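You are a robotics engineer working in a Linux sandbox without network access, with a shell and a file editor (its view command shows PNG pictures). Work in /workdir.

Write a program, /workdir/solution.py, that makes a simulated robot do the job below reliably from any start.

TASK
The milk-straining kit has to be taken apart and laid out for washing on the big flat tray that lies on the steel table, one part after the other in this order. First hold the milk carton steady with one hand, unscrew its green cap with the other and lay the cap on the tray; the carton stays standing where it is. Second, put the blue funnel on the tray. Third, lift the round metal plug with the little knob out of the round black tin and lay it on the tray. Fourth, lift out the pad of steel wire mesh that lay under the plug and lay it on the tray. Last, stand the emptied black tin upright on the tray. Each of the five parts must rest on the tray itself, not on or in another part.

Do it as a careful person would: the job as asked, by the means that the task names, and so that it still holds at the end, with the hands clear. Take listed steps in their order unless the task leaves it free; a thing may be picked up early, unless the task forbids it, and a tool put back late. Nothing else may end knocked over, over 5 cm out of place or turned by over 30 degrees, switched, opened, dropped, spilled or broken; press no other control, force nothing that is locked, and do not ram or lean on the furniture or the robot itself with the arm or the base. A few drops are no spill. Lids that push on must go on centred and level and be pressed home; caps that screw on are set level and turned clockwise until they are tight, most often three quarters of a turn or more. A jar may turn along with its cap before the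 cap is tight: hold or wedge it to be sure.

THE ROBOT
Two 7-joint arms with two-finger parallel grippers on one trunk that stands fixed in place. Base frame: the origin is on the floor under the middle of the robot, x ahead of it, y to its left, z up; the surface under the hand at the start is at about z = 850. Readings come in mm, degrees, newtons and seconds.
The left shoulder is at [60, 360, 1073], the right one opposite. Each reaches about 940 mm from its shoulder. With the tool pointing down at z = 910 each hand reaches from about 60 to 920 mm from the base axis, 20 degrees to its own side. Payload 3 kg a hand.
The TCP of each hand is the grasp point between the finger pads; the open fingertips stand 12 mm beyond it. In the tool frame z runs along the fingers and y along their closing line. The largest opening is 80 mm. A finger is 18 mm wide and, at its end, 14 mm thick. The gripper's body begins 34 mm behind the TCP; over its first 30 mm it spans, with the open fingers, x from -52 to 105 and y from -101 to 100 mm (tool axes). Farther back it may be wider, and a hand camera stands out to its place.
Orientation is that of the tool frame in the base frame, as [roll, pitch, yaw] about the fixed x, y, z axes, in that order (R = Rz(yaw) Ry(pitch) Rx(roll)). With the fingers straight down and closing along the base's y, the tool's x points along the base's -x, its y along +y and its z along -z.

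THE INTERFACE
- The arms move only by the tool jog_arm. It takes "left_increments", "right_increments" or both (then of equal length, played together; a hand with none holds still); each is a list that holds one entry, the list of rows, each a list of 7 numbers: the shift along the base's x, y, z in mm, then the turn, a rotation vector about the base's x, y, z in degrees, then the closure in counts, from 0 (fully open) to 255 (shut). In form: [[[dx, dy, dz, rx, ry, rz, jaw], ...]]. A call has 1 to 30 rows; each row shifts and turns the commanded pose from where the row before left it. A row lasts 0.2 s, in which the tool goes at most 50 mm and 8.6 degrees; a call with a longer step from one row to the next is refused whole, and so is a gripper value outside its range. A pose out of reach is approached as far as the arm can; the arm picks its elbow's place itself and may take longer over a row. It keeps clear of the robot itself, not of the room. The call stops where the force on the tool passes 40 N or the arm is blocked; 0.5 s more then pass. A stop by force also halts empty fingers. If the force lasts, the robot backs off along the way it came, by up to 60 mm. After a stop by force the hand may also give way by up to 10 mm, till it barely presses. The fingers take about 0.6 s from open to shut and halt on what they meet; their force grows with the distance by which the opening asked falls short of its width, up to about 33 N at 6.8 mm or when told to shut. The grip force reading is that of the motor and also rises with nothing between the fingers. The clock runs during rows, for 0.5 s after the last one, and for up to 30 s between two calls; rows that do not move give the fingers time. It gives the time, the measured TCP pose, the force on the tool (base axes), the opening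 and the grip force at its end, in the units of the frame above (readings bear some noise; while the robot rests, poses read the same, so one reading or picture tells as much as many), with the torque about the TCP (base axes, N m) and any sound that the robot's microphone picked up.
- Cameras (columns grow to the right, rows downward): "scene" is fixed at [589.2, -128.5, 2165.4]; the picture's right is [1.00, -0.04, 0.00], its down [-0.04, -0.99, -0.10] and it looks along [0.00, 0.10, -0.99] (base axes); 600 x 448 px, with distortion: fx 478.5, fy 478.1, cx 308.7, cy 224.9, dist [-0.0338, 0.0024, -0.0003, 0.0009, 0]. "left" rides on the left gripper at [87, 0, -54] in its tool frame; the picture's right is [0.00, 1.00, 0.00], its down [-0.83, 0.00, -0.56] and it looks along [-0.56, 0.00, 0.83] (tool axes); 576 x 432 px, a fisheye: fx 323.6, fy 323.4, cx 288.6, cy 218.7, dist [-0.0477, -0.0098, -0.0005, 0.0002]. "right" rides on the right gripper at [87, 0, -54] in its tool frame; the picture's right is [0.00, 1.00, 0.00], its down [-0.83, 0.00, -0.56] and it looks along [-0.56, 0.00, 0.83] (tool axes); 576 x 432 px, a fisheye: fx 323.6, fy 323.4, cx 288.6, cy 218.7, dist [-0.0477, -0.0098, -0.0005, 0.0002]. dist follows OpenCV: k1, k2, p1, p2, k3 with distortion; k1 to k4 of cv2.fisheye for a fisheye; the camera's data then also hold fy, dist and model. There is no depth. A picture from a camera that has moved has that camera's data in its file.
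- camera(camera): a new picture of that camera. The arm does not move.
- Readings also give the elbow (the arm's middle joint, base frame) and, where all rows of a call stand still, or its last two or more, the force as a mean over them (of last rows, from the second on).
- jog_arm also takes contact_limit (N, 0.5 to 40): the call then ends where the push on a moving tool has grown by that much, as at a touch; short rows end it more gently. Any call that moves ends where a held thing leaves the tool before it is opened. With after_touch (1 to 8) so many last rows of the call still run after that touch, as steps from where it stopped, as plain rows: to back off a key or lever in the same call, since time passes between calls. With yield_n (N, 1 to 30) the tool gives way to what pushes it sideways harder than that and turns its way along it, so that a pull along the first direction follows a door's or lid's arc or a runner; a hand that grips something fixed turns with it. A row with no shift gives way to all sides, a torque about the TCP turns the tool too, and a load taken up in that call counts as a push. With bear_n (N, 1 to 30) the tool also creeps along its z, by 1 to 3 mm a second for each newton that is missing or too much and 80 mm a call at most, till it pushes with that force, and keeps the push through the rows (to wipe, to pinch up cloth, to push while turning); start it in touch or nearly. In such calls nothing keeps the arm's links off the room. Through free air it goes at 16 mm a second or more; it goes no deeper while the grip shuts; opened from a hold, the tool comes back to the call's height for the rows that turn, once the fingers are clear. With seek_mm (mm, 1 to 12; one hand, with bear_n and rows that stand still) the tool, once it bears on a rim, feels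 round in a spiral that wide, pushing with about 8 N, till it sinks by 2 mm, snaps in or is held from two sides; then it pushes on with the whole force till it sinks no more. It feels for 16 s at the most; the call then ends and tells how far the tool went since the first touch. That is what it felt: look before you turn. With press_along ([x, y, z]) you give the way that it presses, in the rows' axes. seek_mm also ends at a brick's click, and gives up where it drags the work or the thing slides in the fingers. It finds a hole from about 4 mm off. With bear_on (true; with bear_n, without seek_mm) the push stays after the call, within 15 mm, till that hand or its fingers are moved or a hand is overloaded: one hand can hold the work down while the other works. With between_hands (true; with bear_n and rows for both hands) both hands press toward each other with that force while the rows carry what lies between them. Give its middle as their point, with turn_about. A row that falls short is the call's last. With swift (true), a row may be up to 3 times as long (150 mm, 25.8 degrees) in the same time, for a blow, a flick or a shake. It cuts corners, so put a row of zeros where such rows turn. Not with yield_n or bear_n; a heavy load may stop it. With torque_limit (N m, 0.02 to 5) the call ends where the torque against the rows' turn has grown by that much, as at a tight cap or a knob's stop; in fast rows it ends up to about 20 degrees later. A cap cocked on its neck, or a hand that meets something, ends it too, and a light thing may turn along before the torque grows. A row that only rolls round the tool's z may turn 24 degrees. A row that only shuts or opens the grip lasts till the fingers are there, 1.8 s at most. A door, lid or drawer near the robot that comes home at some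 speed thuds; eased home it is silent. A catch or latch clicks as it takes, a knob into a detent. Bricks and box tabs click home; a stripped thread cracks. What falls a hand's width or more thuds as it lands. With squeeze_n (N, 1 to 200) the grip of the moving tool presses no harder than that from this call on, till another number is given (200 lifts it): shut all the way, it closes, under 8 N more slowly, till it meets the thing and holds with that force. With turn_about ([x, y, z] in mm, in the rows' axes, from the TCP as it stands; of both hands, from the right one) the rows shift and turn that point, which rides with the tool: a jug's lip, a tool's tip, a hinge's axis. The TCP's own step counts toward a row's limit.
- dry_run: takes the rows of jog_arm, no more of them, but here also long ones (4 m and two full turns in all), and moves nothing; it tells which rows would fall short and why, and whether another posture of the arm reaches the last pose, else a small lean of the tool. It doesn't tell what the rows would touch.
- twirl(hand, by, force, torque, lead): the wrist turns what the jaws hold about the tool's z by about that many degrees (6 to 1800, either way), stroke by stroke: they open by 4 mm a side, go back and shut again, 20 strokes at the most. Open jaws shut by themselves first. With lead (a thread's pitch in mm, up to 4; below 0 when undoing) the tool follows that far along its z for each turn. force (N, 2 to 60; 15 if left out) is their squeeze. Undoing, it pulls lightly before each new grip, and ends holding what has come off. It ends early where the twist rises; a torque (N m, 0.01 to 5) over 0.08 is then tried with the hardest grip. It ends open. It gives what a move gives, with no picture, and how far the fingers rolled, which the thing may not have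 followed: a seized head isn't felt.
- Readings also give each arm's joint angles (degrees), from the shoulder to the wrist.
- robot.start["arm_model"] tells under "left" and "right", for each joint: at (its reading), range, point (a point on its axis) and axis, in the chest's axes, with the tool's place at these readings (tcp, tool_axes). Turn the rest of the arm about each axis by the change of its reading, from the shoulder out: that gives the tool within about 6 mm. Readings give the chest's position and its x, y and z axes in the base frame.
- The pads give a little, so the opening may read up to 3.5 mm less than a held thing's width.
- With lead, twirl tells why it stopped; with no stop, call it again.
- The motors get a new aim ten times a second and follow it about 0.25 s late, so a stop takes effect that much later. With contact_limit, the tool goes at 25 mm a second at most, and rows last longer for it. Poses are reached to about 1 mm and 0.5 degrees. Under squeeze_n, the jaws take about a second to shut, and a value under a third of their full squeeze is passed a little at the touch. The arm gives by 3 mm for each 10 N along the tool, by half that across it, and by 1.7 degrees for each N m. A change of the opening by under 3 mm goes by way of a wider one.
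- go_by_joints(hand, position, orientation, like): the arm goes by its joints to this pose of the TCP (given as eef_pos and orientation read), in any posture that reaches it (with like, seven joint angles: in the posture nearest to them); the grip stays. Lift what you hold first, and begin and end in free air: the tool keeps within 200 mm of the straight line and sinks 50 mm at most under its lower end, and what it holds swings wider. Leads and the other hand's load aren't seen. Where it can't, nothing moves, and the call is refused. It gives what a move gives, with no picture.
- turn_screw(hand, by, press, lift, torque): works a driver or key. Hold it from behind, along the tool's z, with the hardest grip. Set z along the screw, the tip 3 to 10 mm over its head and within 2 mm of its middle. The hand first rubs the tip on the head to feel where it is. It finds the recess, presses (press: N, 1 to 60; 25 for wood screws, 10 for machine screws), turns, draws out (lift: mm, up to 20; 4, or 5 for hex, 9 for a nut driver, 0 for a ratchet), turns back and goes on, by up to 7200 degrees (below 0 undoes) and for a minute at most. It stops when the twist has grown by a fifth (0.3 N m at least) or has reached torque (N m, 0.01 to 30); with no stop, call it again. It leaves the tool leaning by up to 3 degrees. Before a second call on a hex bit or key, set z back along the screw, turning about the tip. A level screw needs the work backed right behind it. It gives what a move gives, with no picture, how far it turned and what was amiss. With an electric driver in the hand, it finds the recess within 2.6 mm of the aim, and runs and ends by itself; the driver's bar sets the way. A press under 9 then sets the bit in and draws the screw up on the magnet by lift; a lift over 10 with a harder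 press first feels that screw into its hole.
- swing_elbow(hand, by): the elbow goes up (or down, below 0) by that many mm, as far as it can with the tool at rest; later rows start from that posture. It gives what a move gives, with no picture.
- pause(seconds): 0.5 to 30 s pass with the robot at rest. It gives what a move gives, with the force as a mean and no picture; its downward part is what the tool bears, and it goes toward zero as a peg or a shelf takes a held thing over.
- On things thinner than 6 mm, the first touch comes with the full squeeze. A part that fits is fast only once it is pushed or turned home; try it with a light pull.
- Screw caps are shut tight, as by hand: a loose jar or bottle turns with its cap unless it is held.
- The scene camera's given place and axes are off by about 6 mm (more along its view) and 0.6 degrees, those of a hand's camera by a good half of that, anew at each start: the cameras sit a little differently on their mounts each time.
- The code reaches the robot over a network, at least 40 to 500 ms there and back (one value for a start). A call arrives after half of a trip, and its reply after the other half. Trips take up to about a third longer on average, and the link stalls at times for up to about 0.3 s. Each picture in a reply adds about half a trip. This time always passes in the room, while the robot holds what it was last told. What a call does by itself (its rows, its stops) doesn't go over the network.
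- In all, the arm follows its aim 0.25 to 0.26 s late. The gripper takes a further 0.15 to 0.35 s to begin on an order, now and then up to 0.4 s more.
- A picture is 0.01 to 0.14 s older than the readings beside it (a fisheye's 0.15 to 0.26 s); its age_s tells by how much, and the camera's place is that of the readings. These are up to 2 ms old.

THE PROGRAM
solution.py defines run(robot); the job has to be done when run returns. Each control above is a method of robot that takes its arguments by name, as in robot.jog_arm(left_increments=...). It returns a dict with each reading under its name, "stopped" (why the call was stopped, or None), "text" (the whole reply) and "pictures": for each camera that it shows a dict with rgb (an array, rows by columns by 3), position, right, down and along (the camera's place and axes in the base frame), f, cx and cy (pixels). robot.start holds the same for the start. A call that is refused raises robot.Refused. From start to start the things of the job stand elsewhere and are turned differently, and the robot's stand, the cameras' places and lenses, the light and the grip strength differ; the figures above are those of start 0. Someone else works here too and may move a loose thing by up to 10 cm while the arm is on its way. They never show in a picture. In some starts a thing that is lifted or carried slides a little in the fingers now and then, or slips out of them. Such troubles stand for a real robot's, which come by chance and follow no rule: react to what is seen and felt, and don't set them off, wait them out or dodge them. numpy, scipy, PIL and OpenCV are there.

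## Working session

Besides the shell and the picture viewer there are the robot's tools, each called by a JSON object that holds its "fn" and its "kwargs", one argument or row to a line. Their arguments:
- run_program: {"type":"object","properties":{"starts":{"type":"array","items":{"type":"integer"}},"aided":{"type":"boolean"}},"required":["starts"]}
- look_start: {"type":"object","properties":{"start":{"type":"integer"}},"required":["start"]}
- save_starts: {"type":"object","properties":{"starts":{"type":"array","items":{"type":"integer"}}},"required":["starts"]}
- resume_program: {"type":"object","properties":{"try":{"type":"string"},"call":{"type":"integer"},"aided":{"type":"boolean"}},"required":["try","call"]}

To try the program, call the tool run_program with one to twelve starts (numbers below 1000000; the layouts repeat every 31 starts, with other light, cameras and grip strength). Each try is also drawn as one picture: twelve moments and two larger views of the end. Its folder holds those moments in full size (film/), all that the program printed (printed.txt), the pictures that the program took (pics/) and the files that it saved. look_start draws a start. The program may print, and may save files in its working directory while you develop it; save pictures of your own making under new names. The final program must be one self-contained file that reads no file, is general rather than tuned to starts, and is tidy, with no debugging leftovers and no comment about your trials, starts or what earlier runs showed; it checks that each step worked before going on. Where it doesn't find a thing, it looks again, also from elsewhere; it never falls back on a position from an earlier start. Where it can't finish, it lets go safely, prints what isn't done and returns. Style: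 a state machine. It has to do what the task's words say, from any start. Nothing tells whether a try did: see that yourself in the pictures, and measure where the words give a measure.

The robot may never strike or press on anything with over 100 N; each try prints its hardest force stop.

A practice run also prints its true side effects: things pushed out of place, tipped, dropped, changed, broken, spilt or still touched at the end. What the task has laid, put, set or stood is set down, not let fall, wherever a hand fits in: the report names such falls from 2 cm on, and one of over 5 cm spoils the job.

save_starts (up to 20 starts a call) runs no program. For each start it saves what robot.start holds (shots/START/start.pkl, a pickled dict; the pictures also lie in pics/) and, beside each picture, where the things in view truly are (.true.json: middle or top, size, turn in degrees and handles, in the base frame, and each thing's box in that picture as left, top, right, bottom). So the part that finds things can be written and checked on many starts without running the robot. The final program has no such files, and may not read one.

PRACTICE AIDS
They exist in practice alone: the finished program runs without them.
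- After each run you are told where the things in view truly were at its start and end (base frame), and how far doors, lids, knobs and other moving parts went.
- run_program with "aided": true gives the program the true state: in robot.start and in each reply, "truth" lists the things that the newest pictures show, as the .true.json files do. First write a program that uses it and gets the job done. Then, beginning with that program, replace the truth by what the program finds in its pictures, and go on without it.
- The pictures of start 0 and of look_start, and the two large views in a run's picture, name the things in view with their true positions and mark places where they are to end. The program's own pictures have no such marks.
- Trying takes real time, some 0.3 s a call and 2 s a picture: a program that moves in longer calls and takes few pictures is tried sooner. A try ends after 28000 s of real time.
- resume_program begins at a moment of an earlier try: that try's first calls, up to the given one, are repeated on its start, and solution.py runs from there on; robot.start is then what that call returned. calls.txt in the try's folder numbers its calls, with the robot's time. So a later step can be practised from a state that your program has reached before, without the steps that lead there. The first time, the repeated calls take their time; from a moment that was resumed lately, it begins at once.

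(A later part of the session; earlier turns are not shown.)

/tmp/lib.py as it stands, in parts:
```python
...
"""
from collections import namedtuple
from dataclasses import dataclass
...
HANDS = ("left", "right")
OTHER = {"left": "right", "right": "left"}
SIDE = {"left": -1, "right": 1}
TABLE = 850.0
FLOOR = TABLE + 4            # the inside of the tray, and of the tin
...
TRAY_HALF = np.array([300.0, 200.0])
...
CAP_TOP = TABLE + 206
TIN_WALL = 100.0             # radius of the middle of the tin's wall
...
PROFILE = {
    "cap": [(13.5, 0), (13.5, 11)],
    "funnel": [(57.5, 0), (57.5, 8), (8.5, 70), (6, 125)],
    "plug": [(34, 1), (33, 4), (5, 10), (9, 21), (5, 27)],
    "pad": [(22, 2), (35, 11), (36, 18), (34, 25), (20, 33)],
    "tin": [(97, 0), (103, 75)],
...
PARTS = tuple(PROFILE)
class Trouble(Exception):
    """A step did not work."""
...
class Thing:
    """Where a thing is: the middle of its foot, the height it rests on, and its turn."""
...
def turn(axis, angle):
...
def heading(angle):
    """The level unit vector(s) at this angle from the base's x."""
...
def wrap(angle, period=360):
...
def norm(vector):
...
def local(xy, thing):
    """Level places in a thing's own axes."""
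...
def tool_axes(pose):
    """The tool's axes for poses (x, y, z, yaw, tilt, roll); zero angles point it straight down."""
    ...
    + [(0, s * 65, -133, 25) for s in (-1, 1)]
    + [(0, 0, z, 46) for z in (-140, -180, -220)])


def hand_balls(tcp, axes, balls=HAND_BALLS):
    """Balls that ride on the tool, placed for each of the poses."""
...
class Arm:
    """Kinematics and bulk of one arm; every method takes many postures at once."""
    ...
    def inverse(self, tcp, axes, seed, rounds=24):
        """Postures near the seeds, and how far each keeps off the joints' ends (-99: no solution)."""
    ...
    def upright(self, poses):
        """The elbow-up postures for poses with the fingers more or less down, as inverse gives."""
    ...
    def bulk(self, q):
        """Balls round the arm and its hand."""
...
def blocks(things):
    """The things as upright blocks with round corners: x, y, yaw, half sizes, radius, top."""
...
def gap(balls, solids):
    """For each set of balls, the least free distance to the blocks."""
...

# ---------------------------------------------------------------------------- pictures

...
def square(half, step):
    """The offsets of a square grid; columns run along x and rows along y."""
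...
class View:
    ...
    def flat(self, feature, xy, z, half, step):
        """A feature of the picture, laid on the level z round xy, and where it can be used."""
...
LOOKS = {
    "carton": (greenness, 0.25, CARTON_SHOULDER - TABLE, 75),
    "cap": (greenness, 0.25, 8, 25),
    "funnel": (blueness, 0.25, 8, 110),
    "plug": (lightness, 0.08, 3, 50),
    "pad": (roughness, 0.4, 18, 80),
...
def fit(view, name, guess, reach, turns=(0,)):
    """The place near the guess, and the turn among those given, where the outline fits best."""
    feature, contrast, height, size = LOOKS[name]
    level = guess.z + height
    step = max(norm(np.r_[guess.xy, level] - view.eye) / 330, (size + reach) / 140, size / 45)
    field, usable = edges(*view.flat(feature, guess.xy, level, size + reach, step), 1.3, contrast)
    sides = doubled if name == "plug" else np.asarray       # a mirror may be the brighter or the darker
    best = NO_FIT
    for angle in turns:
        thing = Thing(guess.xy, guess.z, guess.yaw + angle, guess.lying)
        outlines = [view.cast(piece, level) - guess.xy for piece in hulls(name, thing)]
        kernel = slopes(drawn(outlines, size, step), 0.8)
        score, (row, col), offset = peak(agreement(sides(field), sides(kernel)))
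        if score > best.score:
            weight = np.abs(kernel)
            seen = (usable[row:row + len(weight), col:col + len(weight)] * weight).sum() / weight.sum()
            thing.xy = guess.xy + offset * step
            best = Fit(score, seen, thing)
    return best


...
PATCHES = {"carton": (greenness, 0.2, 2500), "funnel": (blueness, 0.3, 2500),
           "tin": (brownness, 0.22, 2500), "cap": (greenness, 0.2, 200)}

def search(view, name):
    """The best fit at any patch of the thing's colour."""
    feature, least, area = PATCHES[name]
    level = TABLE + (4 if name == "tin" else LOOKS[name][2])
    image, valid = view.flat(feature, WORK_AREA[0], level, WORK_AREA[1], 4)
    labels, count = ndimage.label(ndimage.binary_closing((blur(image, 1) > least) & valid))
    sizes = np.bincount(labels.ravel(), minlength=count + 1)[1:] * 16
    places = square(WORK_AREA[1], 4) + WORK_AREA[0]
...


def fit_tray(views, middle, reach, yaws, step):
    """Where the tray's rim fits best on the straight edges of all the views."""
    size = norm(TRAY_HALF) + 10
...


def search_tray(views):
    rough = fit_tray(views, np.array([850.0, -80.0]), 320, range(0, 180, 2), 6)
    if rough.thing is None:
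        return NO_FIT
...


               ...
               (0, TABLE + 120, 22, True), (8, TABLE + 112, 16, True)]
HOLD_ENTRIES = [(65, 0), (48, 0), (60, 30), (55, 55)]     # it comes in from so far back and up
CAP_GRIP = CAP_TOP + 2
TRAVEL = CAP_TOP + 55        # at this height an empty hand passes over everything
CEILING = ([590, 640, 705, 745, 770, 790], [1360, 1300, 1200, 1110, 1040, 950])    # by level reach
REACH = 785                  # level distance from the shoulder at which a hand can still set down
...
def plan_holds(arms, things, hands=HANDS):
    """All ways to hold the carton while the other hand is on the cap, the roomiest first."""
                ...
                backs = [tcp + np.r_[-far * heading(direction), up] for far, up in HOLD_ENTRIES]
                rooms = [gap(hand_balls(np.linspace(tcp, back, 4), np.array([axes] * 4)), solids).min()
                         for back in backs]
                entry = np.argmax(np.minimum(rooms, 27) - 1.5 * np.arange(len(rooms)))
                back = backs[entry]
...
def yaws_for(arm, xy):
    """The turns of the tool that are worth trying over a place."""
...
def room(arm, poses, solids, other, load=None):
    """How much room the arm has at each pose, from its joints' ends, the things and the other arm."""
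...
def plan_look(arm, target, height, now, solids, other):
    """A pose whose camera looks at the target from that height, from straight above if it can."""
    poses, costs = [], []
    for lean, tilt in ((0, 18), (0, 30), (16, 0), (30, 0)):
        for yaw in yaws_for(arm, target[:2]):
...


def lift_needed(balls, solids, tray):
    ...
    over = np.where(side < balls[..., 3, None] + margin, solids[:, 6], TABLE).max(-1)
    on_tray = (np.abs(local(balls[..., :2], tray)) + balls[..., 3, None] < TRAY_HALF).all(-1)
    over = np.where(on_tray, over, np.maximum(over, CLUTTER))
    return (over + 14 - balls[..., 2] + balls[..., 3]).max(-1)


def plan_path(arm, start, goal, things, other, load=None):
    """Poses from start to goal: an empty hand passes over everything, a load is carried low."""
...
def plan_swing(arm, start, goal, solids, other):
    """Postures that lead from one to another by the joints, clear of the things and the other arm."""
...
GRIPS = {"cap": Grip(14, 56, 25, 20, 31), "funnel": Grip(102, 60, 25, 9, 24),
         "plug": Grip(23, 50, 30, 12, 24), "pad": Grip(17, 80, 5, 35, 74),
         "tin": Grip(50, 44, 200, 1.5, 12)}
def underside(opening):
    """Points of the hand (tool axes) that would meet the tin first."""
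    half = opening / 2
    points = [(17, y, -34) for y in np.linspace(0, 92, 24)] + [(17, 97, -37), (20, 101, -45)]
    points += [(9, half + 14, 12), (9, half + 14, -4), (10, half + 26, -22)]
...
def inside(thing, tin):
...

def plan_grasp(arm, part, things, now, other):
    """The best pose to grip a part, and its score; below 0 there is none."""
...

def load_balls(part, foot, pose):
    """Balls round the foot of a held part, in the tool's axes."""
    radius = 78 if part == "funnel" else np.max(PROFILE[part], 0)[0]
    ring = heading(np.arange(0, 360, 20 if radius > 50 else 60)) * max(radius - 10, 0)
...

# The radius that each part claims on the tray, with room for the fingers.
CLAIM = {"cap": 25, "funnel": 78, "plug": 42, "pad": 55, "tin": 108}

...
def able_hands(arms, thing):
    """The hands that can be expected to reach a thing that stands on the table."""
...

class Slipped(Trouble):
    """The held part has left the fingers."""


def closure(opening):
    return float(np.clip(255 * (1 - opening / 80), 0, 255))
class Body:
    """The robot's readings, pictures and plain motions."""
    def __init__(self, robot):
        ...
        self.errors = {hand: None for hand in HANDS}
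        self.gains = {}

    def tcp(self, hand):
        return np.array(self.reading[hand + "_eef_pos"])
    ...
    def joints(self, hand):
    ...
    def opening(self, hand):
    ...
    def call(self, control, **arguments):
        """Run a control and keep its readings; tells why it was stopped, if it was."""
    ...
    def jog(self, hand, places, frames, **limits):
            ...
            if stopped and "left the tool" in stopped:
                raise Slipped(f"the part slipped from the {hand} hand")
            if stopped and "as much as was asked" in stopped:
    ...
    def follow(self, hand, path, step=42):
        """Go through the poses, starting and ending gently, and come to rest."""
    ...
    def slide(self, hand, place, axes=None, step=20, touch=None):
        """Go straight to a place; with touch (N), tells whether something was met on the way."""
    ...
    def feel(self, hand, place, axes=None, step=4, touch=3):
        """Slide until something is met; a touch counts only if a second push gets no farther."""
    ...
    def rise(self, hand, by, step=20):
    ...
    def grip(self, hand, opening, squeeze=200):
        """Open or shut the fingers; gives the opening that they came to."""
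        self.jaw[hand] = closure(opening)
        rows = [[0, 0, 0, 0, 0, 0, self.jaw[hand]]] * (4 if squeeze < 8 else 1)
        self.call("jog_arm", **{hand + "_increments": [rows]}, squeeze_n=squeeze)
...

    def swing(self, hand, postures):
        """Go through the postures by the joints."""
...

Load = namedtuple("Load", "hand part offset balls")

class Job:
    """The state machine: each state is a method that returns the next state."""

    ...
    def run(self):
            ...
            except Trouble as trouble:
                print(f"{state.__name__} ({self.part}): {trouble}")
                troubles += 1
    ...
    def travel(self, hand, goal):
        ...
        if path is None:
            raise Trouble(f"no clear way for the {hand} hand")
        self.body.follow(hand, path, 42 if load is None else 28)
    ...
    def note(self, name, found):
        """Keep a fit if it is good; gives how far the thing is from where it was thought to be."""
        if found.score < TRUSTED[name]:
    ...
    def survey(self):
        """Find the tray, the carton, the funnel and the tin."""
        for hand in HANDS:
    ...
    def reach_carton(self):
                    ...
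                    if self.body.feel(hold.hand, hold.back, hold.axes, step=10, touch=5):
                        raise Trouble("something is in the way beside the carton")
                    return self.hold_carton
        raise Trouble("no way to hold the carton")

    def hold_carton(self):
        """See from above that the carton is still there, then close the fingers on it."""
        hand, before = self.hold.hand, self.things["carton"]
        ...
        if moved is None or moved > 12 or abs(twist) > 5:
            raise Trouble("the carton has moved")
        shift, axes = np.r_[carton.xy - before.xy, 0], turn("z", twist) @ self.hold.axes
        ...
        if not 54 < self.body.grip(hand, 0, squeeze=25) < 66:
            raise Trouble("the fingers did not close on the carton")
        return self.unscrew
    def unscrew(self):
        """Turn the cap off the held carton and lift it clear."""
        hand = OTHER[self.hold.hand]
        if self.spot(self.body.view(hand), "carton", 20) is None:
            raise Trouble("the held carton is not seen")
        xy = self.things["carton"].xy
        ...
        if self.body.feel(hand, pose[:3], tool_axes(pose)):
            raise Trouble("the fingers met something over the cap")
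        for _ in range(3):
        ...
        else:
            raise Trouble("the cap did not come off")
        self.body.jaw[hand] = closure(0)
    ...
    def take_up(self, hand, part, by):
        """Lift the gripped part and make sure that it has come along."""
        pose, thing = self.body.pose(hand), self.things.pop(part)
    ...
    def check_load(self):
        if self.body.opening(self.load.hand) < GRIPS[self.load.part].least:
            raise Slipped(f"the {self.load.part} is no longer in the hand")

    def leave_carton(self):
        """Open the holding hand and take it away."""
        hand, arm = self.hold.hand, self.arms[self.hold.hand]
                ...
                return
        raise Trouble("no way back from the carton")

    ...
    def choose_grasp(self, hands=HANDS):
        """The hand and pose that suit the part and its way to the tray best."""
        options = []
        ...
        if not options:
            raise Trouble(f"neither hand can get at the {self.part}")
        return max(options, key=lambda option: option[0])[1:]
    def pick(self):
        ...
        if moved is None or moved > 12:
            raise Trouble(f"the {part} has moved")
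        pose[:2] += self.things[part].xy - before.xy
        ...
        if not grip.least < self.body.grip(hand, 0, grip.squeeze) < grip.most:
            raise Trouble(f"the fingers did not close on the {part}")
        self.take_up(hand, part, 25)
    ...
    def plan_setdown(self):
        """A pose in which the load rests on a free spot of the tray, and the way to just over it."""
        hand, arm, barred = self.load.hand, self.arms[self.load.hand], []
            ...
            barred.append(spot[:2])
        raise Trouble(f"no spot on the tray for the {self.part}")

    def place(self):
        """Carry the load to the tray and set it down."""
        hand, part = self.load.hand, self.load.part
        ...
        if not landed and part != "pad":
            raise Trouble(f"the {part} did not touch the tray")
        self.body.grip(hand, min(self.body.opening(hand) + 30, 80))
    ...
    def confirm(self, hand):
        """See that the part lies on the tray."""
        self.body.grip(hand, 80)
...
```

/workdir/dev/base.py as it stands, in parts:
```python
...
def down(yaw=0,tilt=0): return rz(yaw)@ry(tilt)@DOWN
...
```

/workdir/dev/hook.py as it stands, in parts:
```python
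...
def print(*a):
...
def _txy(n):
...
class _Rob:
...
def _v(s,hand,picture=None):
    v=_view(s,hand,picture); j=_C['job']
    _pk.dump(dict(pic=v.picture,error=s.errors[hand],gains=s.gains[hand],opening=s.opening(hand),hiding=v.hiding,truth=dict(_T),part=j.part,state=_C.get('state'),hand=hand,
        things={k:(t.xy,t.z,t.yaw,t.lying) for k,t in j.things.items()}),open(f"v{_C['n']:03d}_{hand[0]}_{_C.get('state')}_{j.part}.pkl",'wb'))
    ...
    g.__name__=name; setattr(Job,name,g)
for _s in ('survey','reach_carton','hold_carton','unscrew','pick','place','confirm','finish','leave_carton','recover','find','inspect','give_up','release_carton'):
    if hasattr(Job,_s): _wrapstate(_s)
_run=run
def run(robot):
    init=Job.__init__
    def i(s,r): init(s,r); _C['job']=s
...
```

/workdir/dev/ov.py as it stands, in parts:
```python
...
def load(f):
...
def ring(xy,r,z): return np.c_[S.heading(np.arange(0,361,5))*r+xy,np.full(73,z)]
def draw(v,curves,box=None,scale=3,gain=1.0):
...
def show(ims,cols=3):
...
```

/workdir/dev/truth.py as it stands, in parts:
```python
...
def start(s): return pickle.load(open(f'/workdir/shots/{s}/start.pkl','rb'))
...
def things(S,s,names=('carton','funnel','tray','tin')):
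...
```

```bash
cd /workdir && cat > /tmp/t.py <<'E'
import sys; sys.path[:0]=['/workdir/dev']
from ov import *
ims=[]
for f in ['0/v073_r_confirm_plug','12/v075_r_confirm_plug','0/v087_r_confirm_pad']:
    d=load(f'/workdir/runs/010_start{f}.pkl'); v=d['view']; T=d['truth']; xy=np.array(T['plug']['centre'][:2]); print(T['plug'])
    ims.append(draw(v,[ring(xy,34,855),ring(xy,9,872)],scale=0))
for f in ['0/v032_r_confirm_cap','12/v032_l_confirm_cap','8/v079_l_confirm_plug']:
    d=load(f'/workdir/runs/010_start{f}.pkl'); v=d['view']; T=d['truth']; xy=np.array(T['cap']['centre'][:2]); print(T['cap'])
    ims.append(draw(v,[ring(xy,13.5,854),ring(xy,13.5,865)],scale=0))
show([i.resize((i.width*3//4,i.height*3//4)) for i in ims],3)
E
python3 /tmp/t.py
```

```text
{'name': 'plug', 'centre': [651.0, -82.0, 867.0], 'size': [68.0, 68.0, 27.0], 'yaw': -84.0, 'tilt': 0, 'foot_top_z': [854.0, 881.0], 'handles': [[651.0, -82.0, 876.0]]}
{'name': 'plug', 'centre': [813.0, -307.0, 867.0], 'size': [68.0, 68.0, 27.0], 'yaw': -89.0, 'tilt': 0, 'foot_top_z': [854.0, 881.0], 'handles': [[813.0, -307.0, 876.0]]}
{'name': 'plug', 'centre': [651.0, -82.0, 867.0], 'size': [68.0, 68.0, 27.0], 'yaw': -84.0, 'tilt': 0, 'foot_top_z': [854.0, 881.0], 'handles': [[651.0, -82.0, 876.0]]}
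{'name': 'lid', 'centre': [679.0, -195.0, 859.0], 'size': [27.0, 27.0, 11.0], 'yaw': 71.0, 'tilt': 0, 'foot_top_z': [854.0, 865.0]}
{'name': 'lid', 'centre': [816.0, 177.0, 859.0], 'size': [27.0, 27.0, 11.0], 'yaw': -171.0, 'tilt': 0, 'foot_top_z': [854.0, 865.0]}
{'name': 'lid', 'centre': [729.0, -16.0, 859.0], 'size': [27.0, 27.0, 11.0], 'yaw': -10.0, 'tilt': 0, 'foot_top_z': [854.0, 865.0]}
```

View /workdir/view/a.png

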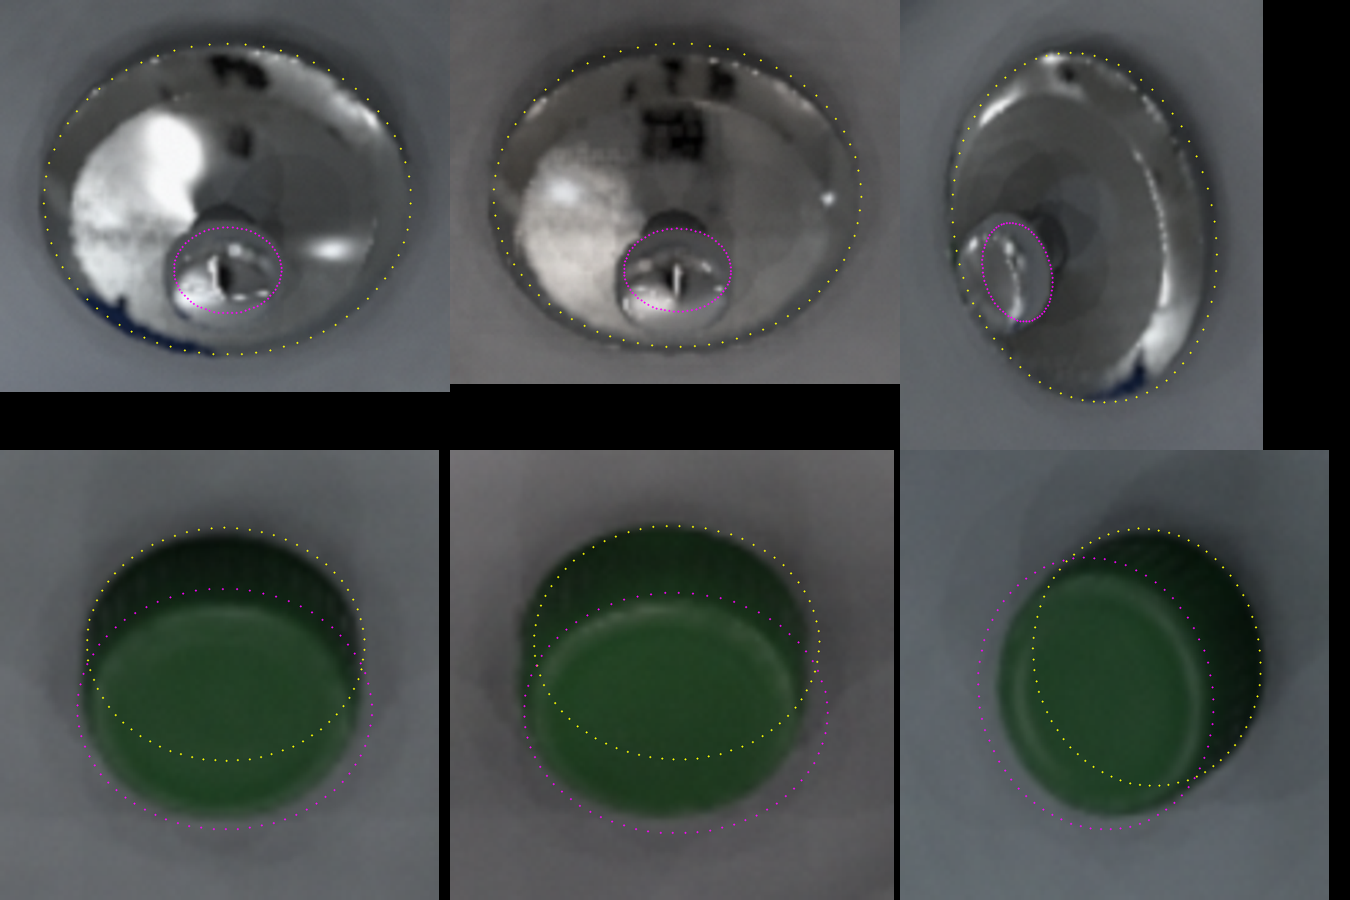

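```bash
cd /workdir && python3 - <<'E'
def sub(p,a,b,n=1):
    s=open(p).read(); assert a in s,(p,a); open(p,'w').write(s.replace(a,b))
sub('src/a_head.py','"cap": [(13.5, 0), (13.5, 11)],','"cap": [(13.3, 0), (13, 8), (11.5, 11)],')
sub('src/a_head.py','from collections import namedtuple','from collections import Counter, namedtuple')
p='src/c_see.py'
sub(p,'(size + reach) / 140, size / 45)','(size + reach) / 140, size / 45, 0.9)')
sub(p,'"plug": (lightness, 0.08, 3, 50),','"plug": (lightness, 0.15, 3, 50),')
sub(p,'''           "tin": (brownness, 0.22, 2500), "cap": (greenness, 0.2, 200)}''','''           "tin": (brownness, 0.22, 2500)}''')
sub(p,'''    """The best fit at any patch of the thing's colour."""
''','''    """The best fit at any patch of the thing's colour; for a small thing, all round the camera."""
    if name not in PATCHES:
        return max((refine(view, name, Thing(view.eye[:2] + offset), 85)
                    for offset in square(300, 150).reshape(-1, 2)), key=lambda found: found.score)
''')
sub(p,'''def fit_tray(''','''def capped(view, carton):
    """Whether the green cap sits on the carton's white neck."""
    green, valid = view.flat(greenness, carton.xy, CAP_TOP, 6, 1)
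    return (green[valid] > 0.15).sum() >= 0.6 * valid.sum()


def fit_tray(''')
sub(p,'''def search_tray(views):
    rough = fit_tray(views, np.array([850.0, -80.0]), 320, range(0, 180, 2), 6)
''','''def search_tray(views, guess=None):
    if guess is None:
        rough = fit_tray(views, np.array([850.0, -80.0]), 320, range(0, 180, 2), 6)
    else:
        rough = fit_tray(views, guess.xy, 120, guess.yaw + np.arange(-30, 31, 2), 6)
''')
p='src/d_plan.py'
sub(p,"HOLD_ENTRIES = [(65, 0), (48, 0), (60, 30), (55, 55)]     # it comes in from so far back and up",
"HOLD_ENTRIES = [(65, 0), (48, 0), (60, 30), (55, 55), (35, 62), (20, 68)]     # from so far back and up")
sub(p,'''                rooms = [gap(hand_balls(np.linspace(tcp, back, 4), np.array([axes] * 4)), solids).min()
                         for back in backs]
''','''                ways = [hand_balls(np.linspace(tcp, back, 6), np.array([axes] * 6)) for back in backs]
                rooms = [min(gap(way, solids).min(), 3 * gap(way[2:, FINGERS:], carton_block).min())
                         for way in ways]
''')
sub('src/b_arm.py','''    + [(0, 0, z, 46) for z in (-140, -180, -220)])
''','''    + [(0, 0, z, 46) for z in (-140, -180, -220)])
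FINGERS = 6                  # so many of these balls are the fingers'
''')
sub(p,'''    for lean, tilt in ((0, 18), (0, 30), (16, 0), (30, 0)):''','''    for lean, tilt in ((0, 18), (0, 30), (16, 0), (30, 0), (42, -10)):''')
sub(p,'''points = [(17, y, -34) for y in np.linspace(0, 92, 24)] + [(17, 97, -37), (20, 101, -45)]''',
'''points = [(17, y, -34) for y in np.linspace(0, 92, 24)] + [(17, 97, -37), (20, 101, -45), (28, 103, -68)]''')
s=open(p).read()
a=s.index("def plan_grasp("); b=s.index("def load_balls(")
s=s[:a]+'''def lowest_in_tin(poses, tin, opening):
    """The least height of the TCP at which the hand keeps off the tin's rim and floor."""
    points = np.einsum("nij,kj->nki", tool_axes(poses), underside(opening))
    walled = norm(points[..., :2] + poses[:, None, :2] - tin.xy) > TIN_WALL - 4
    return (np.where(walled, tin.z + 76, FLOOR + 2) - points[..., 2]).max(1)


def plan_grasp(arm, part, things, now, other):
    """The best pose to grip a part, and its score; below 0 there is none.

    The hand is as wide as the tin: it gets deep into it only off the middle, rolled to one side.
    The pad is therefore gripped at such a place, and has to be slid there first.
    """
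    thing, grip, tin = things[part], GRIPS[part], things["tin"]
    yaws = yaws_for(arm, thing.xy)
    height = thing.z + grip.height
    beside = {n: t for n, t in things.items() if n not in (part, "tray")}
    if part == "tin":
        poses = np.array([[*(thing.xy + side * TIN_WALL * heading(yaw + 90)), height, yaw, 0, 0]
                          for yaw in yaws for side in (-1, 1)])
        costs = 0.02 * norm(poses[:, :2] - arm.shoulder)
    elif inside(thing, tin):
        beside = {n: t for n, t in beside.items() if not inside(t, tin)}
        if part == "pad":
            poses = np.array([[*(tin.xy + 2.7 * roll * heading(yaw + 90)), height, yaw, 0, roll]
                              for yaw in yaws for roll in (-10, 10)])
        else:
            poses = np.array([[*thing.xy, height, yaw, 0, roll] for yaw in yaws for roll in range(-20, 21, 10)])
        poses[:, 2] = np.maximum(height, lowest_in_tin(poses, tin, grip.opening))
        level = np.c_[np.tile(thing.xy, (len(poses), 1)), poses[:, 2:5], np.zeros(len(poses))]
        costs = 2 * poses[:, 2] + 0.3 * np.abs(poses[:, 5]) + 0.2 * norm(poses[:, :2] - thing.xy)
        costs += (part == "pad") * lowest_in_tin(level, tin, grip.opening)
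    else:
        poses = np.array([[*thing.xy, height, yaw, 0, 0] for yaw in yaws])
        costs = np.zeros(len(poses))
    solids = blocks(beside)
    rooms = np.minimum(room(arm, poses, solids, other), room(arm, poses + [0, 0, 80, 0, 0, 0], solids, other))
    scores = np.minimum(rooms, 40) - (costs - costs.min()) - 0.03 * np.abs(poses[:, 3] - now[3])
    best = np.argmax(scores - 1000 * (rooms < 6))
    return poses[best], max(scores[best], 0) if rooms[best] >= 6 else -1


'''+s[b:]
s+='''
def on_tray(part, things):
    """Whether a part rests on the tray's floor, clear of its rim and of the other parts."""
    thing = things[part]
    clear = [norm(thing.xy - things[name].xy) - FOOT[part] - FOOT[name]
             for name in PARTS if name != part and name in things]
    return min([*clear, *(TRAY_HALF - 12 - FOOT[part] - np.abs(local(thing.xy, things["tray"])))]) > 0


def rest_height(part, xy, things):
    """The height of what a part at this place would rest on."""
    if part == "plug" and "pad" in things and norm(xy - things["pad"].xy) < 30:
        return things["pad"].z + 35
    in_tin = part != "tin" and norm(xy - things["tin"].xy) < TIN_WALL
    return FLOOR if in_tin or (np.abs(local(xy, things["tray"])) < TRAY_HALF).all() else TABLE

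'''
s=s.replace('''CLAIM = {"cap"''','''FOOT = {part: max(PROFILE[part])[0] for part in PARTS}
CLAIM = {"cap"''').replace("# The radius that each part claims on the tray, with room for the fingers.","# The radius that each part covers, and that it claims on the tray with room for the fingers.")
s=s.replace("    on_tray = (np.abs(local(balls","    over_tray = (np.abs(local(balls").replace("np.where(on_tray, over,","np.where(over_tray, over,")
s=s.replace('radius = 78 if part == "funnel" else np.max(PROFILE[part], 0)[0]','radius = 78 if part == "funnel" else FOOT[part]')
open(p,'w').write(s)
E
cat > src/f_job.py <<'E'
# ---------------------------------------------------------------------------- the job

PARKED = {hand: np.array([380, -SIDE[hand] * 520, 1300, SIDE[hand] * 40, -12, 0.0]) for hand in HANDS}
LOOKOUTS = [(330, 230, 1330, 0, 0), (420, 200, 1330, 0, 30), (560, 210, 1280, 0, 0), (330, 330, 1250, -35, 10)]
TRUSTED = {"carton": 0.35, "cap": 0.35, "funnel": 0.35, "plug": 0.45, "pad": 0.5, "tin": 0.4, "tray": 0.35}
PATIENCE = 8                 # so many setbacks are borne for each part

Load = namedtuple("Load", "hand part offset balls")


class Job:
    """The state machine: each state is a method that returns the next state."""

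    def __init__(self, robot):
        self.body = Body(robot)
        self.arms = self.body.arms
        self.things = {}         # where everything rests, as last seen
        self.done = set()        # the parts that were laid on the tray
        self.hold = None         # set while a hand is at the carton
        self.load = None         # set while a part is in a hand
        self.hand = None         # the hand that works on the present part

    @property
    def part(self):
        return next((part for part in PARTS if part not in self.done), None)

    def run(self):
        state, setbacks = self.survey, Counter()
        while state:
            try:
                state = state()
            except Trouble as trouble:
                print(f"{state.__name__} ({self.part}): {trouble}")
                setbacks[self.part] += 1
                state = self.recover if setbacks[self.part] <= PATIENCE else self.give_up

    # ---- moving about

    def travel(self, hand, goal):
        load = self.load.balls if self.load and self.load.hand == hand else None
        path = plan_path(self.arms[hand], self.body.pose(hand), goal, self.things, self.body.other(hand), load)
        if path is None:
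            raise Trouble(f"no clear way for the {hand} hand")
        self.body.follow(hand, path, 42 if load is None else 28)

    def park(self, hand):
        if norm(self.body.tcp(hand) - PARKED[hand][:3]) > 20:
            self.travel(hand, PARKED[hand])

    def lookout(self, hand, x, y, z, yaw, tilt):
        """A picture from high over the table; the figures are those for the left hand."""
        pose = np.array([x, -SIDE[hand] * y, z, -SIDE[hand] * yaw, tilt, 0.0])
        if "tray" in self.things:
            self.travel(hand, pose)
        else:
            self.body.follow(hand, [pose])
        return self.body.view(hand)

    def take_up(self, part, by):
        """Lift the gripped part and make sure that it has come along."""
        pose, thing = self.body.pose(self.hand), self.things.pop(part)
        foot = np.r_[thing.xy, thing.z]
        self.load = Load(self.hand, part, (foot - pose[:3]) @ turn("z", pose[3]), load_balls(part, foot, pose))
        self.body.rise(self.hand, by, step=10)
        self.check_load()

    def check_load(self):
        if self.body.opening(self.hand) < GRIPS[self.load.part].least or self.body.lost:
            raise Trouble(f"the {self.load.part} is no longer in the hand")

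    def let_go(self):
        """Open the fingers and note where the part must be."""
        pose, load = self.body.pose(self.hand), self.load
        xy = (pose[:3] + turn("z", pose[3]) @ load.offset)[:2]
        self.things[load.part] = Thing(xy, rest_height(load.part, xy, self.things))
        self.load = None
        self.body.grip(self.hand, min(self.body.opening(self.hand) + 30, 80))

    # ---- looking

    def look_at(self, hand, target, height=1200):
        """A picture from above a point."""
        pose = plan_look(self.arms[hand], target, height, self.body.pose(hand), blocks(self.things),
                         self.body.other(hand))
        if pose is None:
            raise Trouble(f"the {hand} hand has no view of {np.round(target)}")
        self.body.jaw[hand] = closure(80)
        self.travel(hand, pose)
        return self.body.view(hand)

    def look_at_thing(self, hand, name):
        thing = self.things[name]
        return self.look_at(hand, np.r_[thing.xy, thing.z + LOOKS[name][2]], 1250 if name == "carton" else 1200)

    def nearest_hand(self, xy):
        """The hand for a look at a place, with the other one out of its way."""
        hand = min(HANDS, key=lambda hand: abs(norm(xy - self.arms[hand].shoulder) - 480))
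        self.park(OTHER[hand])
        return hand

    def note(self, name, found):
        """Keep a fit if it is good; gives how far the thing is from where it was thought to be."""
        if found.score < TRUSTED[name]:
            return None
        before = self.things.get(name, found.thing)
        self.things[name] = found.thing
        return norm(found.thing.xy - before.xy)

    def spot(self, view, name, reach=115):
        """Find a thing again near its last place, as note does."""
        found = refine(view, name, self.things[name], reach)
        if found.thing and name != "carton":
            z = rest_height(name, found.thing.xy, self.things)
            if z != found.thing.z:
                found = refine(view, name, Thing(found.thing.xy, z), 30)
        return self.note(name, found)

    def glance(self, view, names):
        """Bring up to date those of the things that happen to be in full view."""
        for name in names:
            if name in self.things and norm(self.things[name].xy - view.eye[:2]) < 300:
                found = refine(view, name, self.things[name], 115)
                if found.seen > 0.8 and found.score > 0.5:
                    self.note(name, found)

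    def seek(self, name):
        """Look for a thing that is not at its last place: all round there, then from the lookouts."""
        last = self.things[name].xy
        for offset in [(0, 0), *(190 * heading(np.arange(0, 360, 90)))]:
            target = np.r_[np.clip(last + offset, [280, -600], [950, 600]), TABLE]
            view = self.look_at(self.nearest_hand(target[:2]), target, 1280)
            if self.note(name, search(view, name)) is not None:
                return
        for lookout in LOOKOUTS:
            for hand in HANDS:
                self.park(OTHER[hand])
                if self.note(name, search(self.lookout(hand, *lookout), name)) is not None:
                    return
        raise Trouble(f"the {name} is nowhere to be seen")

    # ---- states

    def survey(self):
        """Find the tray, the carton, the funnel and the tin."""
        for hand in HANDS:
            self.body.view(hand, self.body.robot.start["pictures"][hand])
        views, found = [], {}
        for lookout in LOOKOUTS:
            views += [self.lookout(hand, *lookout) for hand in HANDS]
            found = {name: max((search(view, name) for view in views), key=lambda fit: fit.score)
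                     for name in PATCHES}
            found["tray"] = search_tray(views)
            if all(fit.score >= TRUSTED[name] for name, fit in found.items()):
                for name, fit in found.items():
                    self.note(name, fit)
                return self.next_step
        raise Trouble("not seen: " + ", ".join(name for name in found if found[name].score < TRUSTED[name]))

    def next_step(self):
        if not self.things:
            return self.survey
        if self.hold:
            return self.leave_carton
        if self.part is None:
            return self.inspect
        return self.pick if "cap" in self.things else self.reach_carton

    def reach_carton(self):
        """Look at the carton and bring one hand to its side."""
        hand = self.nearest_hand(self.things["carton"].xy)
        view = self.look_at_thing(hand, "carton")
        moved = self.spot(view, "carton")
        if moved is None:
            self.seek("carton")
        if moved is None or moved > 30:
            raise Trouble("the carton was not where it had been")
        if not capped(view, self.things["carton"]):
            self.things["cap"] = Thing(self.things["carton"].xy)
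            raise Trouble("the cap is not on the carton")
        self.glance(view, ("funnel", "tin"))
        self.park(hand)
        for hold in plan_holds(self.arms, self.things):
            arm = self.arms[hold.hand]
            for height in SWING_HEIGHTS if hold.score > 0 else ():
                q, slack = arm.inverse(np.r_[hold.back[:2], height], hold.axes, hold.joints)
                way = plan_swing(arm, self.body.joints(hold.hand), q[0], blocks(self.things),
                                 self.body.other(hold.hand))
                if slack[0] > 2 and way is not None:
                    self.hold, self.hand = hold, OTHER[hold.hand]
                    self.body.swing(hold.hand, way)
                    if self.body.feel(hold.hand, hold.back, hold.axes, step=10, touch=4):
                        raise Trouble("something is in the way beside the carton")
                    return self.hold_carton
        raise Trouble("no way to hold the carton")

    def hold_carton(self):
        """See from above that the carton is still there, then close the fingers on it."""
        hand, before = self.hold.hand, self.things["carton"]
        moved = self.spot(self.look_at_thing(self.hand, "carton"), "carton")
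        carton = self.things["carton"]
        twist = wrap(carton.yaw - before.yaw, 180)
        if moved is None or moved > 10 or abs(twist) > 5:
            raise Trouble("the carton has moved")
        shift, axes = np.r_[carton.xy - before.xy, 0], turn("z", twist) @ self.hold.axes
        self.hold = self.hold._replace(back=self.hold.back + shift, axes=axes)
        self.body.slide(hand, self.hold.back, axes)
        if self.body.feel(hand, self.hold.tcp + shift, axes, step=3, touch=2):
            raise Trouble("the fingers met something on the way to the carton")
        if not 54 < self.body.grip(hand, 0, squeeze=25) < 66:
            raise Trouble("the fingers did not close on the carton")
        return self.unscrew

    def unscrew(self):
        """Turn the cap off the held carton and lift it clear."""
        hand = self.hand
        if self.spot(self.body.view(hand), "carton", 20) is None:
            raise Trouble("the held carton is not seen")
        xy = self.things["carton"].xy
        yaws = yaws_for(self.arms[hand], xy)[1:-1]
        pose = np.r_[xy, CAP_GRIP, min(yaws, key=lambda yaw: abs(yaw - self.body.pose(hand)[3])), 0, 0]
        self.body.jaw[hand] = closure(GRIPS["cap"].opening)
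        self.travel(hand, pose + [0, 0, 55, 0, 0, 0])
        self.body.slide(hand, pose[:3] + [0, 0, 18], tool_axes(pose))
        if self.body.feel(hand, pose[:3], tool_axes(pose)):
            raise Trouble("the fingers met something over the cap")
        if not any(self.body.unscrew(hand) for _ in range(3)):
            raise Trouble("the cap did not come off")
        self.things["cap"] = Thing(self.body.tcp(hand)[:2], self.body.tcp(hand)[2] - 13)
        self.take_up("cap", 30)
        self.body.follow(hand, [np.r_[self.body.tcp(hand), pose[3:]]])       # unwind the wrist
        return self.place

    def leave_carton(self):
        """Open the holding hand and take it away."""
        hand, arm = self.hold.hand, self.arms[self.hold.hand]
        self.body.grip(hand, 80)
        if self.body.tcp(hand)[2] < self.hold.back[2] + 5:
            self.body.slide(hand, self.hold.back, self.hold.axes, step=10)
        self.park(OTHER[hand])
        home = arm.upright(PARKED[hand])[0][0]
        for height in SWING_HEIGHTS:
            self.body.slide(hand, np.r_[self.body.tcp(hand)[:2], height], step=30)
            way = plan_swing(arm, self.body.joints(hand), home, blocks(self.things), self.body.other(hand))
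            if way is not None:
                self.body.swing(hand, way)
                self.hold = None
                return self.next_step
        raise Trouble("no way back from the carton")

    def plan_layout(self, hand, barred=()):
        """Spots on the tray for the parts that are still to go there, the present one by this hand."""
        hands = {self.part: [hand]}
        for part in PARTS:
            if part not in self.done and part != self.part:
                hands[part] = able_hands(self.arms, self.things.get(part, self.things.get("tin")))
        return plan_layout(self.arms, self.things, hands, barred)

    def choose_grasp(self, hands=HANDS):
        """The hand and pose that suit the part and its way to the tray best."""
        options = []
        for hand in hands:
            other = self.arms[OTHER[hand]]
            idle = other.bulk(other.upright(PARKED[OTHER[hand]])[0])[0]
            pose, score = plan_grasp(self.arms[hand], self.part, self.things, self.body.pose(hand), idle)
            if score >= 0:
                far = norm(pose[:2] - self.arms[hand].shoulder)
                options.append((score - 8 * self.plan_layout(hand)[1] - 0.04 * far, hand, pose))
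        if not options:
            raise Trouble(f"neither hand can get at the {self.part}")
        return max(options, key=lambda option: option[0])[1:]

    def pick(self):
        """Look at the next part from above, and again from just over it."""
        part = self.part
        if part not in self.things:
            self.things["pad"] = Thing(self.things["tin"].xy, FLOOR)
            self.things["plug"] = Thing(self.things["tin"].xy, FLOOR + 35)
        try:
            hand = self.choose_grasp()[0]
        except Trouble:
            hand = self.nearest_hand(self.things[part].xy)
        self.hand = hand
        self.park(OTHER[hand])
        view = self.look_at_thing(hand, part)
        self.update_surroundings(view)
        moved = self.spot(view, part)
        if moved is None:
            self.seek(part)
        if moved is None or moved > 30:
            raise Trouble(f"the {part} was not where it had been")
        self.pose = self.choose_grasp([hand])[1]
        thing = self.things[part]
        xy = self.pose[:2] if part == "tin" else thing.xy
        self.travel(hand, np.r_[xy, max(self.pose[2] + 50, TABLE + 115), self.pose[3], 0, 0])
        found = refine(self.body.view(hand), part, thing, 115)
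        if found.score < TRUSTED[part] or norm(found.thing.xy - thing.xy) > 8:
            self.note(part, found)
            raise Trouble(f"the {part} has moved")
        return self.grasp

    def update_surroundings(self, view):
        """Look at the carton and the tin; what lies in the tin has gone along with it."""
        before = self.things["tin"]
        self.glance(view, [name for name in ("carton", "tin") if name != self.part])
        for name in ("plug", "pad"):
            if name in self.things and inside(self.things[name], before):
                self.things[name].xy = self.things[name].xy + self.things["tin"].xy - before.xy

    def grasp(self):
        """Go down round the part, grip it and lift it."""
        hand, part, pose, grip = self.hand, self.part, self.pose, GRIPS[self.part]
        thing, tin = self.things[part], self.things["tin"]
        if part == "pad" and inside(thing, tin):
            over = np.r_[thing.xy, 0, pose[3], 0, 0]
            over[2] = lowest_in_tin(over[None], tin, grip.opening)[0] + 1
            self.reach_down(over)
            self.body.grip(hand, 0, squeeze=3)
            self.body.feel(hand, np.r_[pose[:2], self.body.tcp(hand)[2] + 1])
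            self.body.grip(hand, grip.opening)
            thing.xy = self.body.tcp(hand)[:2]
            self.body.feel(hand, pose[:3], tool_axes(pose), step=2)
        else:
            self.reach_down(pose)
        if not grip.least < self.body.grip(hand, 0, grip.squeeze) < grip.most:
            raise Trouble(f"the fingers did not close on the {part}")
        if part == "plug" and thing.z > FLOOR:
            self.things["pad"].xy = thing.xy
        self.take_up(part, 25)
        return self.place

    def reach_down(self, pose):
        hand = self.hand
        self.body.jaw[hand] = closure(GRIPS[self.part].opening)
        self.body.slide(hand, np.r_[pose[:2], self.body.tcp(hand)[2] - 10], tool_axes(pose), step=3)
        if self.body.feel(hand, pose[:3], tool_axes(pose)) and self.body.tcp(hand)[2] > pose[2] + 12:
            raise Trouble(f"the fingers met something over the {self.part}")

    def plan_setdown(self):
        """A pose in which the load rests on a free spot of the tray, and the way to just over it."""
        hand, arm, barred = self.hand, self.arms[self.hand], []
        now, other = self.body.pose(hand), self.body.other(hand)
        solids = blocks({n: t for n, t in self.things.items() if n != "tray"})
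        for _ in range(12):
            spots, crowding = self.plan_layout(hand, barred)
            if crowding > 60:
                break
            spot = np.r_[spots[self.part], FLOOR]
            poses = np.array([[*(spot - turn("z", yaw) @ self.load.offset), yaw, *np.round(now[4:] / 5) * 5]
                              for yaw in yaws_for(arm, spot[:2])])
            rooms = room(arm, poses, solids, other)
            scores = np.minimum(rooms, 40) - 0.05 * np.abs(poses[:, 3] - now[3])
            scores -= 0.3 * np.maximum(norm(poses[:, :2] - arm.shoulder) - 740, 0)
            for i in np.argsort(-scores)[:3]:
                over = poses[i] + [0, 0, 30, 0, 0, 0]
                path = plan_path(arm, now, over, self.things, other, self.load.balls) if rooms[i] > 12 else None
                if path is not None:
                    return poses[i], path
            barred.append(spot[:2])
        raise Trouble(f"no spot on the tray for the {self.part}")

    def tray_moved(self, views):
        """Find the tray again; tells whether it has been moved."""
        before, found = self.things["tray"], search_tray(views, self.things["tray"])
        if found.score < TRUSTED["tray"] or (norm(found.thing.xy - before.xy) < 18
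                                             and abs(wrap(found.thing.yaw - before.yaw, 180)) < 3):
            self.note("tray", found._replace(score=0))
            return False
        self.note("tray", found)
        return True

    def place(self):
        """Carry the load to the tray and set it down."""
        hand, part = self.hand, self.load.part
        pose, path = self.plan_setdown()
        self.body.follow(hand, path, step=28)
        self.check_load()
        if not self.hold and self.tray_moved([self.body.view(OTHER[hand])]):
            raise Trouble("the tray has moved")
        soft = part == "pad"
        landed = self.body.feel(hand, pose[:3] - [0, 0, 0 if soft else 8], tool_axes(pose),
                                step=2, touch=6 if part == "tin" else 2.5)
        self.check_load()
        if not landed and not soft:
            raise Trouble(f"the {part} did not touch the tray")
        self.let_go()
        self.body.rise(hand, 60)
        return self.confirm

    def confirm(self):
        """See that the part lies on the tray."""
        self.body.grip(self.hand, 80)
        if self.spot(self.body.view(self.hand), self.part, 40) is None or not on_tray(self.part, self.things):
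            raise Trouble(f"the {self.part} is not seen to lie on the tray")
        self.done.add(self.part)
        return self.next_step

    def inspect(self):
        """Look over the whole tray once more; a part that is amiss is done again."""
        for hand in HANDS:
            self.park(hand)
        views = [self.lookout(hand, *LOOKOUTS[0]) for hand in HANDS]
        self.note("tray", search_tray(views, self.things["tray"]))
        for part in PARTS:
            if all(self.spot(view, part, 15) is None for view in views):
                hand = self.nearest_hand(self.things[part].xy)
                if self.spot(self.look_at_thing(hand, part), part) is None:
                    self.done.discard(part)
        self.done = {part for part in self.done if on_tray(part, self.things)}
        if self.part:
            raise Trouble("a part does not lie on the tray")
        return self.finish

    def finish(self):
        for hand in HANDS:
            self.park(hand)
        print("All five parts lie on the tray.")

    def recover(self):
        """After a setback: go on with a part that is still held, else get the hand clear."""
        hand = self.hand
        if self.load and not self.body.lost and self.body.opening(hand) >= GRIPS[self.load.part].least:
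            self.body.rise(hand, 15)
            return self.place
        if self.load:
            self.let_go()
        elif hand and self.body.opening(hand) < GRIPS[self.part or "pad"].opening - 3:
            self.body.grip(hand, GRIPS[self.part or "pad"].opening)
        if hand and self.body.tcp(hand)[2] < CAP_TOP + 40:
            self.body.rise(hand, 60 if self.body.tcp(hand)[2] < TABLE + 150 else 35)
        return self.next_step

    def give_up(self):
        """Put down what is held, take the hands away and tell what is not done."""
        def put_down():
            if self.load:
                self.body.feel(self.hand, np.r_[self.body.tcp(self.hand)[:2], TABLE - self.load.offset[2] - 3])
                self.let_go()
            if self.hand:
                self.body.rise(self.hand, 50)

        for step in (put_down, lambda: self.hold and self.leave_carton(),
                     lambda: self.things and self.park("left"), lambda: self.things and self.park("right")):
            try:
                step()
            except Trouble as trouble:
                print(trouble)
        print("Not laid on the tray:", ", ".join(part for part in PARTS if part not in self.done))


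def run(robot):
    Job(robot).run()
E
python3 - <<'E'
def sub(p,a,b,n=1):
    s=open(p).read(); assert a in s,(p,a); open(p,'w').write(s.replace(a,b))
p='/workdir/src/e_body.py'
sub(p,'''class Slipped(Trouble):
    """The held part has left the fingers."""


''','')
sub(p,'''                raise Slipped(f"the part slipped from the {hand} hand")''','''                self.lost = True
                raise Trouble(f"the part slipped from the {hand} hand")''')
sub(p,'''        self.gains = {}
''','''        self.gains = {}
        self.lost = False        # whether a held thing has left the fingers since they last moved
''')
sub(p,'''        self.jaw[hand] = closure(opening)
        rows''','''        self.jaw[hand], self.lost = closure(opening), False
        rows''')
sub(p,'''    def swing(self, hand, postures):''','''    def unscrew(self, hand):
        """Turn what is between the fingers for up to two turns; tells whether it came off in them."""
        stopped = self.call("twirl", hand=hand, by=-720, force=30, torque=1.0, lead=-3)
        off = "come off" in (stopped or "")
        self.jaw[hand], self.lost = closure(0 if off else self.opening(hand)), False
        return off

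    def swing(self, hand, postures):''')
sub('/workdir/src/d_plan.py','CEILING = (','SWING_HEIGHTS = (TRAVEL + 40, TRAVEL + 90, TRAVEL + 150)     # where the holding hand may turn over\nCEILING = (')
p='/workdir/dev/hook.py'
sub(p,"for _s in ('survey',","for _s in ('grasp','survey',")
sub(p,"    _pk.dump(dict(pic","    _pk.dump(dict(pic")
s=open(p).read()
s=s.replace("_run=run\n",'''_refine=refine
def refine(view,name,guess,reach):
    f=_refine(view,name,guess,reach)
    if f.thing is not None and name in _T: print(f'       fit {name} {f.score:.2f} seen {f.seen:.2f} z {f.thing.z:.0f} err',f.thing.xy-_txy(name))
    return f
_run=run
''')
open(p,'w').write(s)
E
./build.sh; cat > /tmp/t.py <<'E'
import sys,time; sys.path[:0]=['/workdir/dev','/tmp']
import lib as S, numpy as np
from lib import *
from truth import *
np.set_printoptions(precision=0,suppress=True,linewidth=170)
for s in (0,8,14,26):
    st=start(s); arms={h:S.Arm(st,h) for h in S.HANDS}; th=things(S,s)
    for h in plan_holds(arms,th)[:2]: print(s,round(h.score),h.hand,h.tcp,h.back,h.joints)
    th['pad']=Thing(th['tin'].xy,FLOOR)
    for hand in HANDS:
        o=arms[OTHER[hand]]; p,sc=plan_grasp(arms[hand],'pad',th,PARKED[hand],o.bulk(o.upright(PARKED[OTHER[hand]])[0])[0]); print('  pad',hand,p,round(sc),th['tin'].xy, lowest_in_tin(np.r_[th['tin'].xy,0,p[3],0,0][None],th['tin'],80))
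print([arms[h].upright(PARKED[h]) for h in HANDS])
E
python3 /tmp/t.py; for n in plug cap; do python3 dev/t_see.py $n 'runs/010_start*/v*pick*.pkl' 'runs/010_start*/v*confirm*.pkl'; done
```

```text
0 39 left [ 482.   67. 1022.] [ 504.  128. 1022.] [   3.   16.   -0.  127.   77.  100. -145.]
0 35 right [ 468.   23. 1022.] [ 450.  -29. 1077.] [  29.  -12.   -1.  153.  130.   62. -151.]
  pad left [343. 252. 879. -95.   0. -10.] 26 [370. 250.] [889.]
  pad right [385. 227. 879.  33.   0. -10.] 40 [370. 250.] [889.]
8 25 right [ 412.  -43. 1014.] [ 413.  -63. 1082.] [  24.  -17.   -5.  153.   95.   70. -136.]
8 19 right [ 412.  -46. 1005.] [ 413.  -66. 1073.] [  14.  -18.    7.  152.   91.   66. -131.]
  pad left [403. 179. 879. -39.   0. -10.] 40 [420. 200.] [889.]
  pad right [438. 180. 879.  42.   0. -10.] 40 [420. 200.] [889.]
14 24 left [ 502.   23. 1020.] [ 451.   43. 1075.] [  16.  -20.   29.  154. -149.   41. -192.]
14 21 left [ 502.   23. 1022.] [ 451.   43. 1077.] [  41.  -17.    4.  156. -150.   53. -198.]
  pad left [403. 179. 879. -39.   0. -10.] 40 [420. 200.] [889.]
  pad right [438. 180. 879.  42.   0. -10.] 40 [420. 200.] [889.]
26 29 left [ 339.   50. 1005.] [ 289.    9. 1005.] [-15. -69.  93. 139.  -0.  64. 101.]
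26 27 left [337.  48. 995.] [286.   8. 995.] [-15. -69.  91. 140.   7.  62.  96.]
  pad left [343. 252. 879. -95.   0. -10.] 26 [370. 250.] [889.]
  pad right [352. 230. 879. -42.   0. -10.] 32 [370. 250.] [889.]
[(array([[-25., -36.,  -5., 120.,   8.,  91., -69.]]), array([54.])), (array([[-25., -36.,  -5., 120.,   8.,  91., -69.]]), array([54.]))]
010_start0/v059_r_pick_plug              off    2 h  313 z 889 score 0.91 seen 1.00 err [-0.7 -1.6]
010_start0/v061_r_pick_plug              off   89 h  131 z 889 score 0.58 seen 1.00 err [-0.6  0.6]
010_start0/v073_r_confirm_plug           off   88 h  137 z 854 score 0.63 seen 1.00 err [-4.9  0.8]
010_start0/v087_r_confirm_pad            off  138 h  151 z 854 score 0.58 seen 1.00 err [-1.4  0.8]
010_start0/v104_l_confirm_tin            off  161 h  164 z 854 score 0.38 seen 0.95 err [ 24.  145.9]
010_start12/v060_r_pick_plug             off    7 h  311 z 889 score 0.89 seen 1.00 err [ 1.  -1.6]
010_start12/v062_r_pick_plug             off   87 h  127 z 889 score 0.67 seen 1.00 err [0.3 0.8]
010_start12/v075_r_confirm_plug          off   94 h  134 z 854 score 0.67 seen 1.00 err [-4.2 -1.4]
010_start8/v065_l_pick_plug              off    9 h  314 z 889 score 0.89 seen 1.00 err [-0.9  0.2]
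010_start8/v067_l_pick_plug              off   89 h  133 z 889 score 0.63 seen 1.00 err [ 0.8 -0.3]
010_start8/v079_l_confirm_plug           off   95 h  138 z 854 score 0.65 seen 1.00 err [-1.2 -2.1]
010_start8/v093_l_confirm_pad            off  215 h  152 z 854 score 0.56 seen 1.00 err [-3.3  0.3]
010_start8/v111_r_confirm_tin            off  172 h  160 z 854 score 0.19 seen 1.00 err [ 60.9 -97.7]
010_start0/v032_r_confirm_cap            off   84 h  129 z 854 score 0.61 seen 1.00 err [-0.8 -0. ]
010_start0/v043_r_pick_funnel            off  317 h  346 z 854 score 0.56 seen 0.69 err [-0.3 -3.2]
010_start0/v057_r_confirm_funnel         off   55 h  214 z 854 score 0.27 seen 1.00 err [87.5 17.4]
010_start0/v073_r_confirm_plug           off  151 h  137 z 854 score 0.58 seen 1.00 err [-2.  -0.8]
010_start0/v087_r_confirm_pad            off  254 h  151 z 854 score 0.19 seen 1.00 err [79.5 18.2]
010_start0/v104_l_confirm_tin.pkl none
010_start12/v032_l_confirm_cap           off   84 h  119 z 854 score 0.66 seen 1.00 err [ 1.1 -0.7]
010_start12/v057_l_confirm_funnel        off  153 h  211 z 854 score 0.59 seen 1.00 err [ 0.2 -0.8]
010_start8/v038_l_confirm_cap            off   90 h  129 z 854 score 0.63 seen 1.00 err [-0.7 -0.5]
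010_start8/v062_r_confirm_funnel         off  223 h  212 z 854 score 0.59 seen 1.00 err [-0.9  0.5]
010_start8/v079_l_confirm_plug           off   89 h  138 z 854 score 0.60 seen 1.00 err [0.3 0.3]
010_start8/v093_l_confirm_pad            off  178 h  152 z 854 score 0.54 seen 0.81 err [-0.6  0.7]
010_start8/v111_r_confirm_tin            off   86 h  160 z 854 score 0.15 seen 1.00 err [  11.6 -105.7]
```

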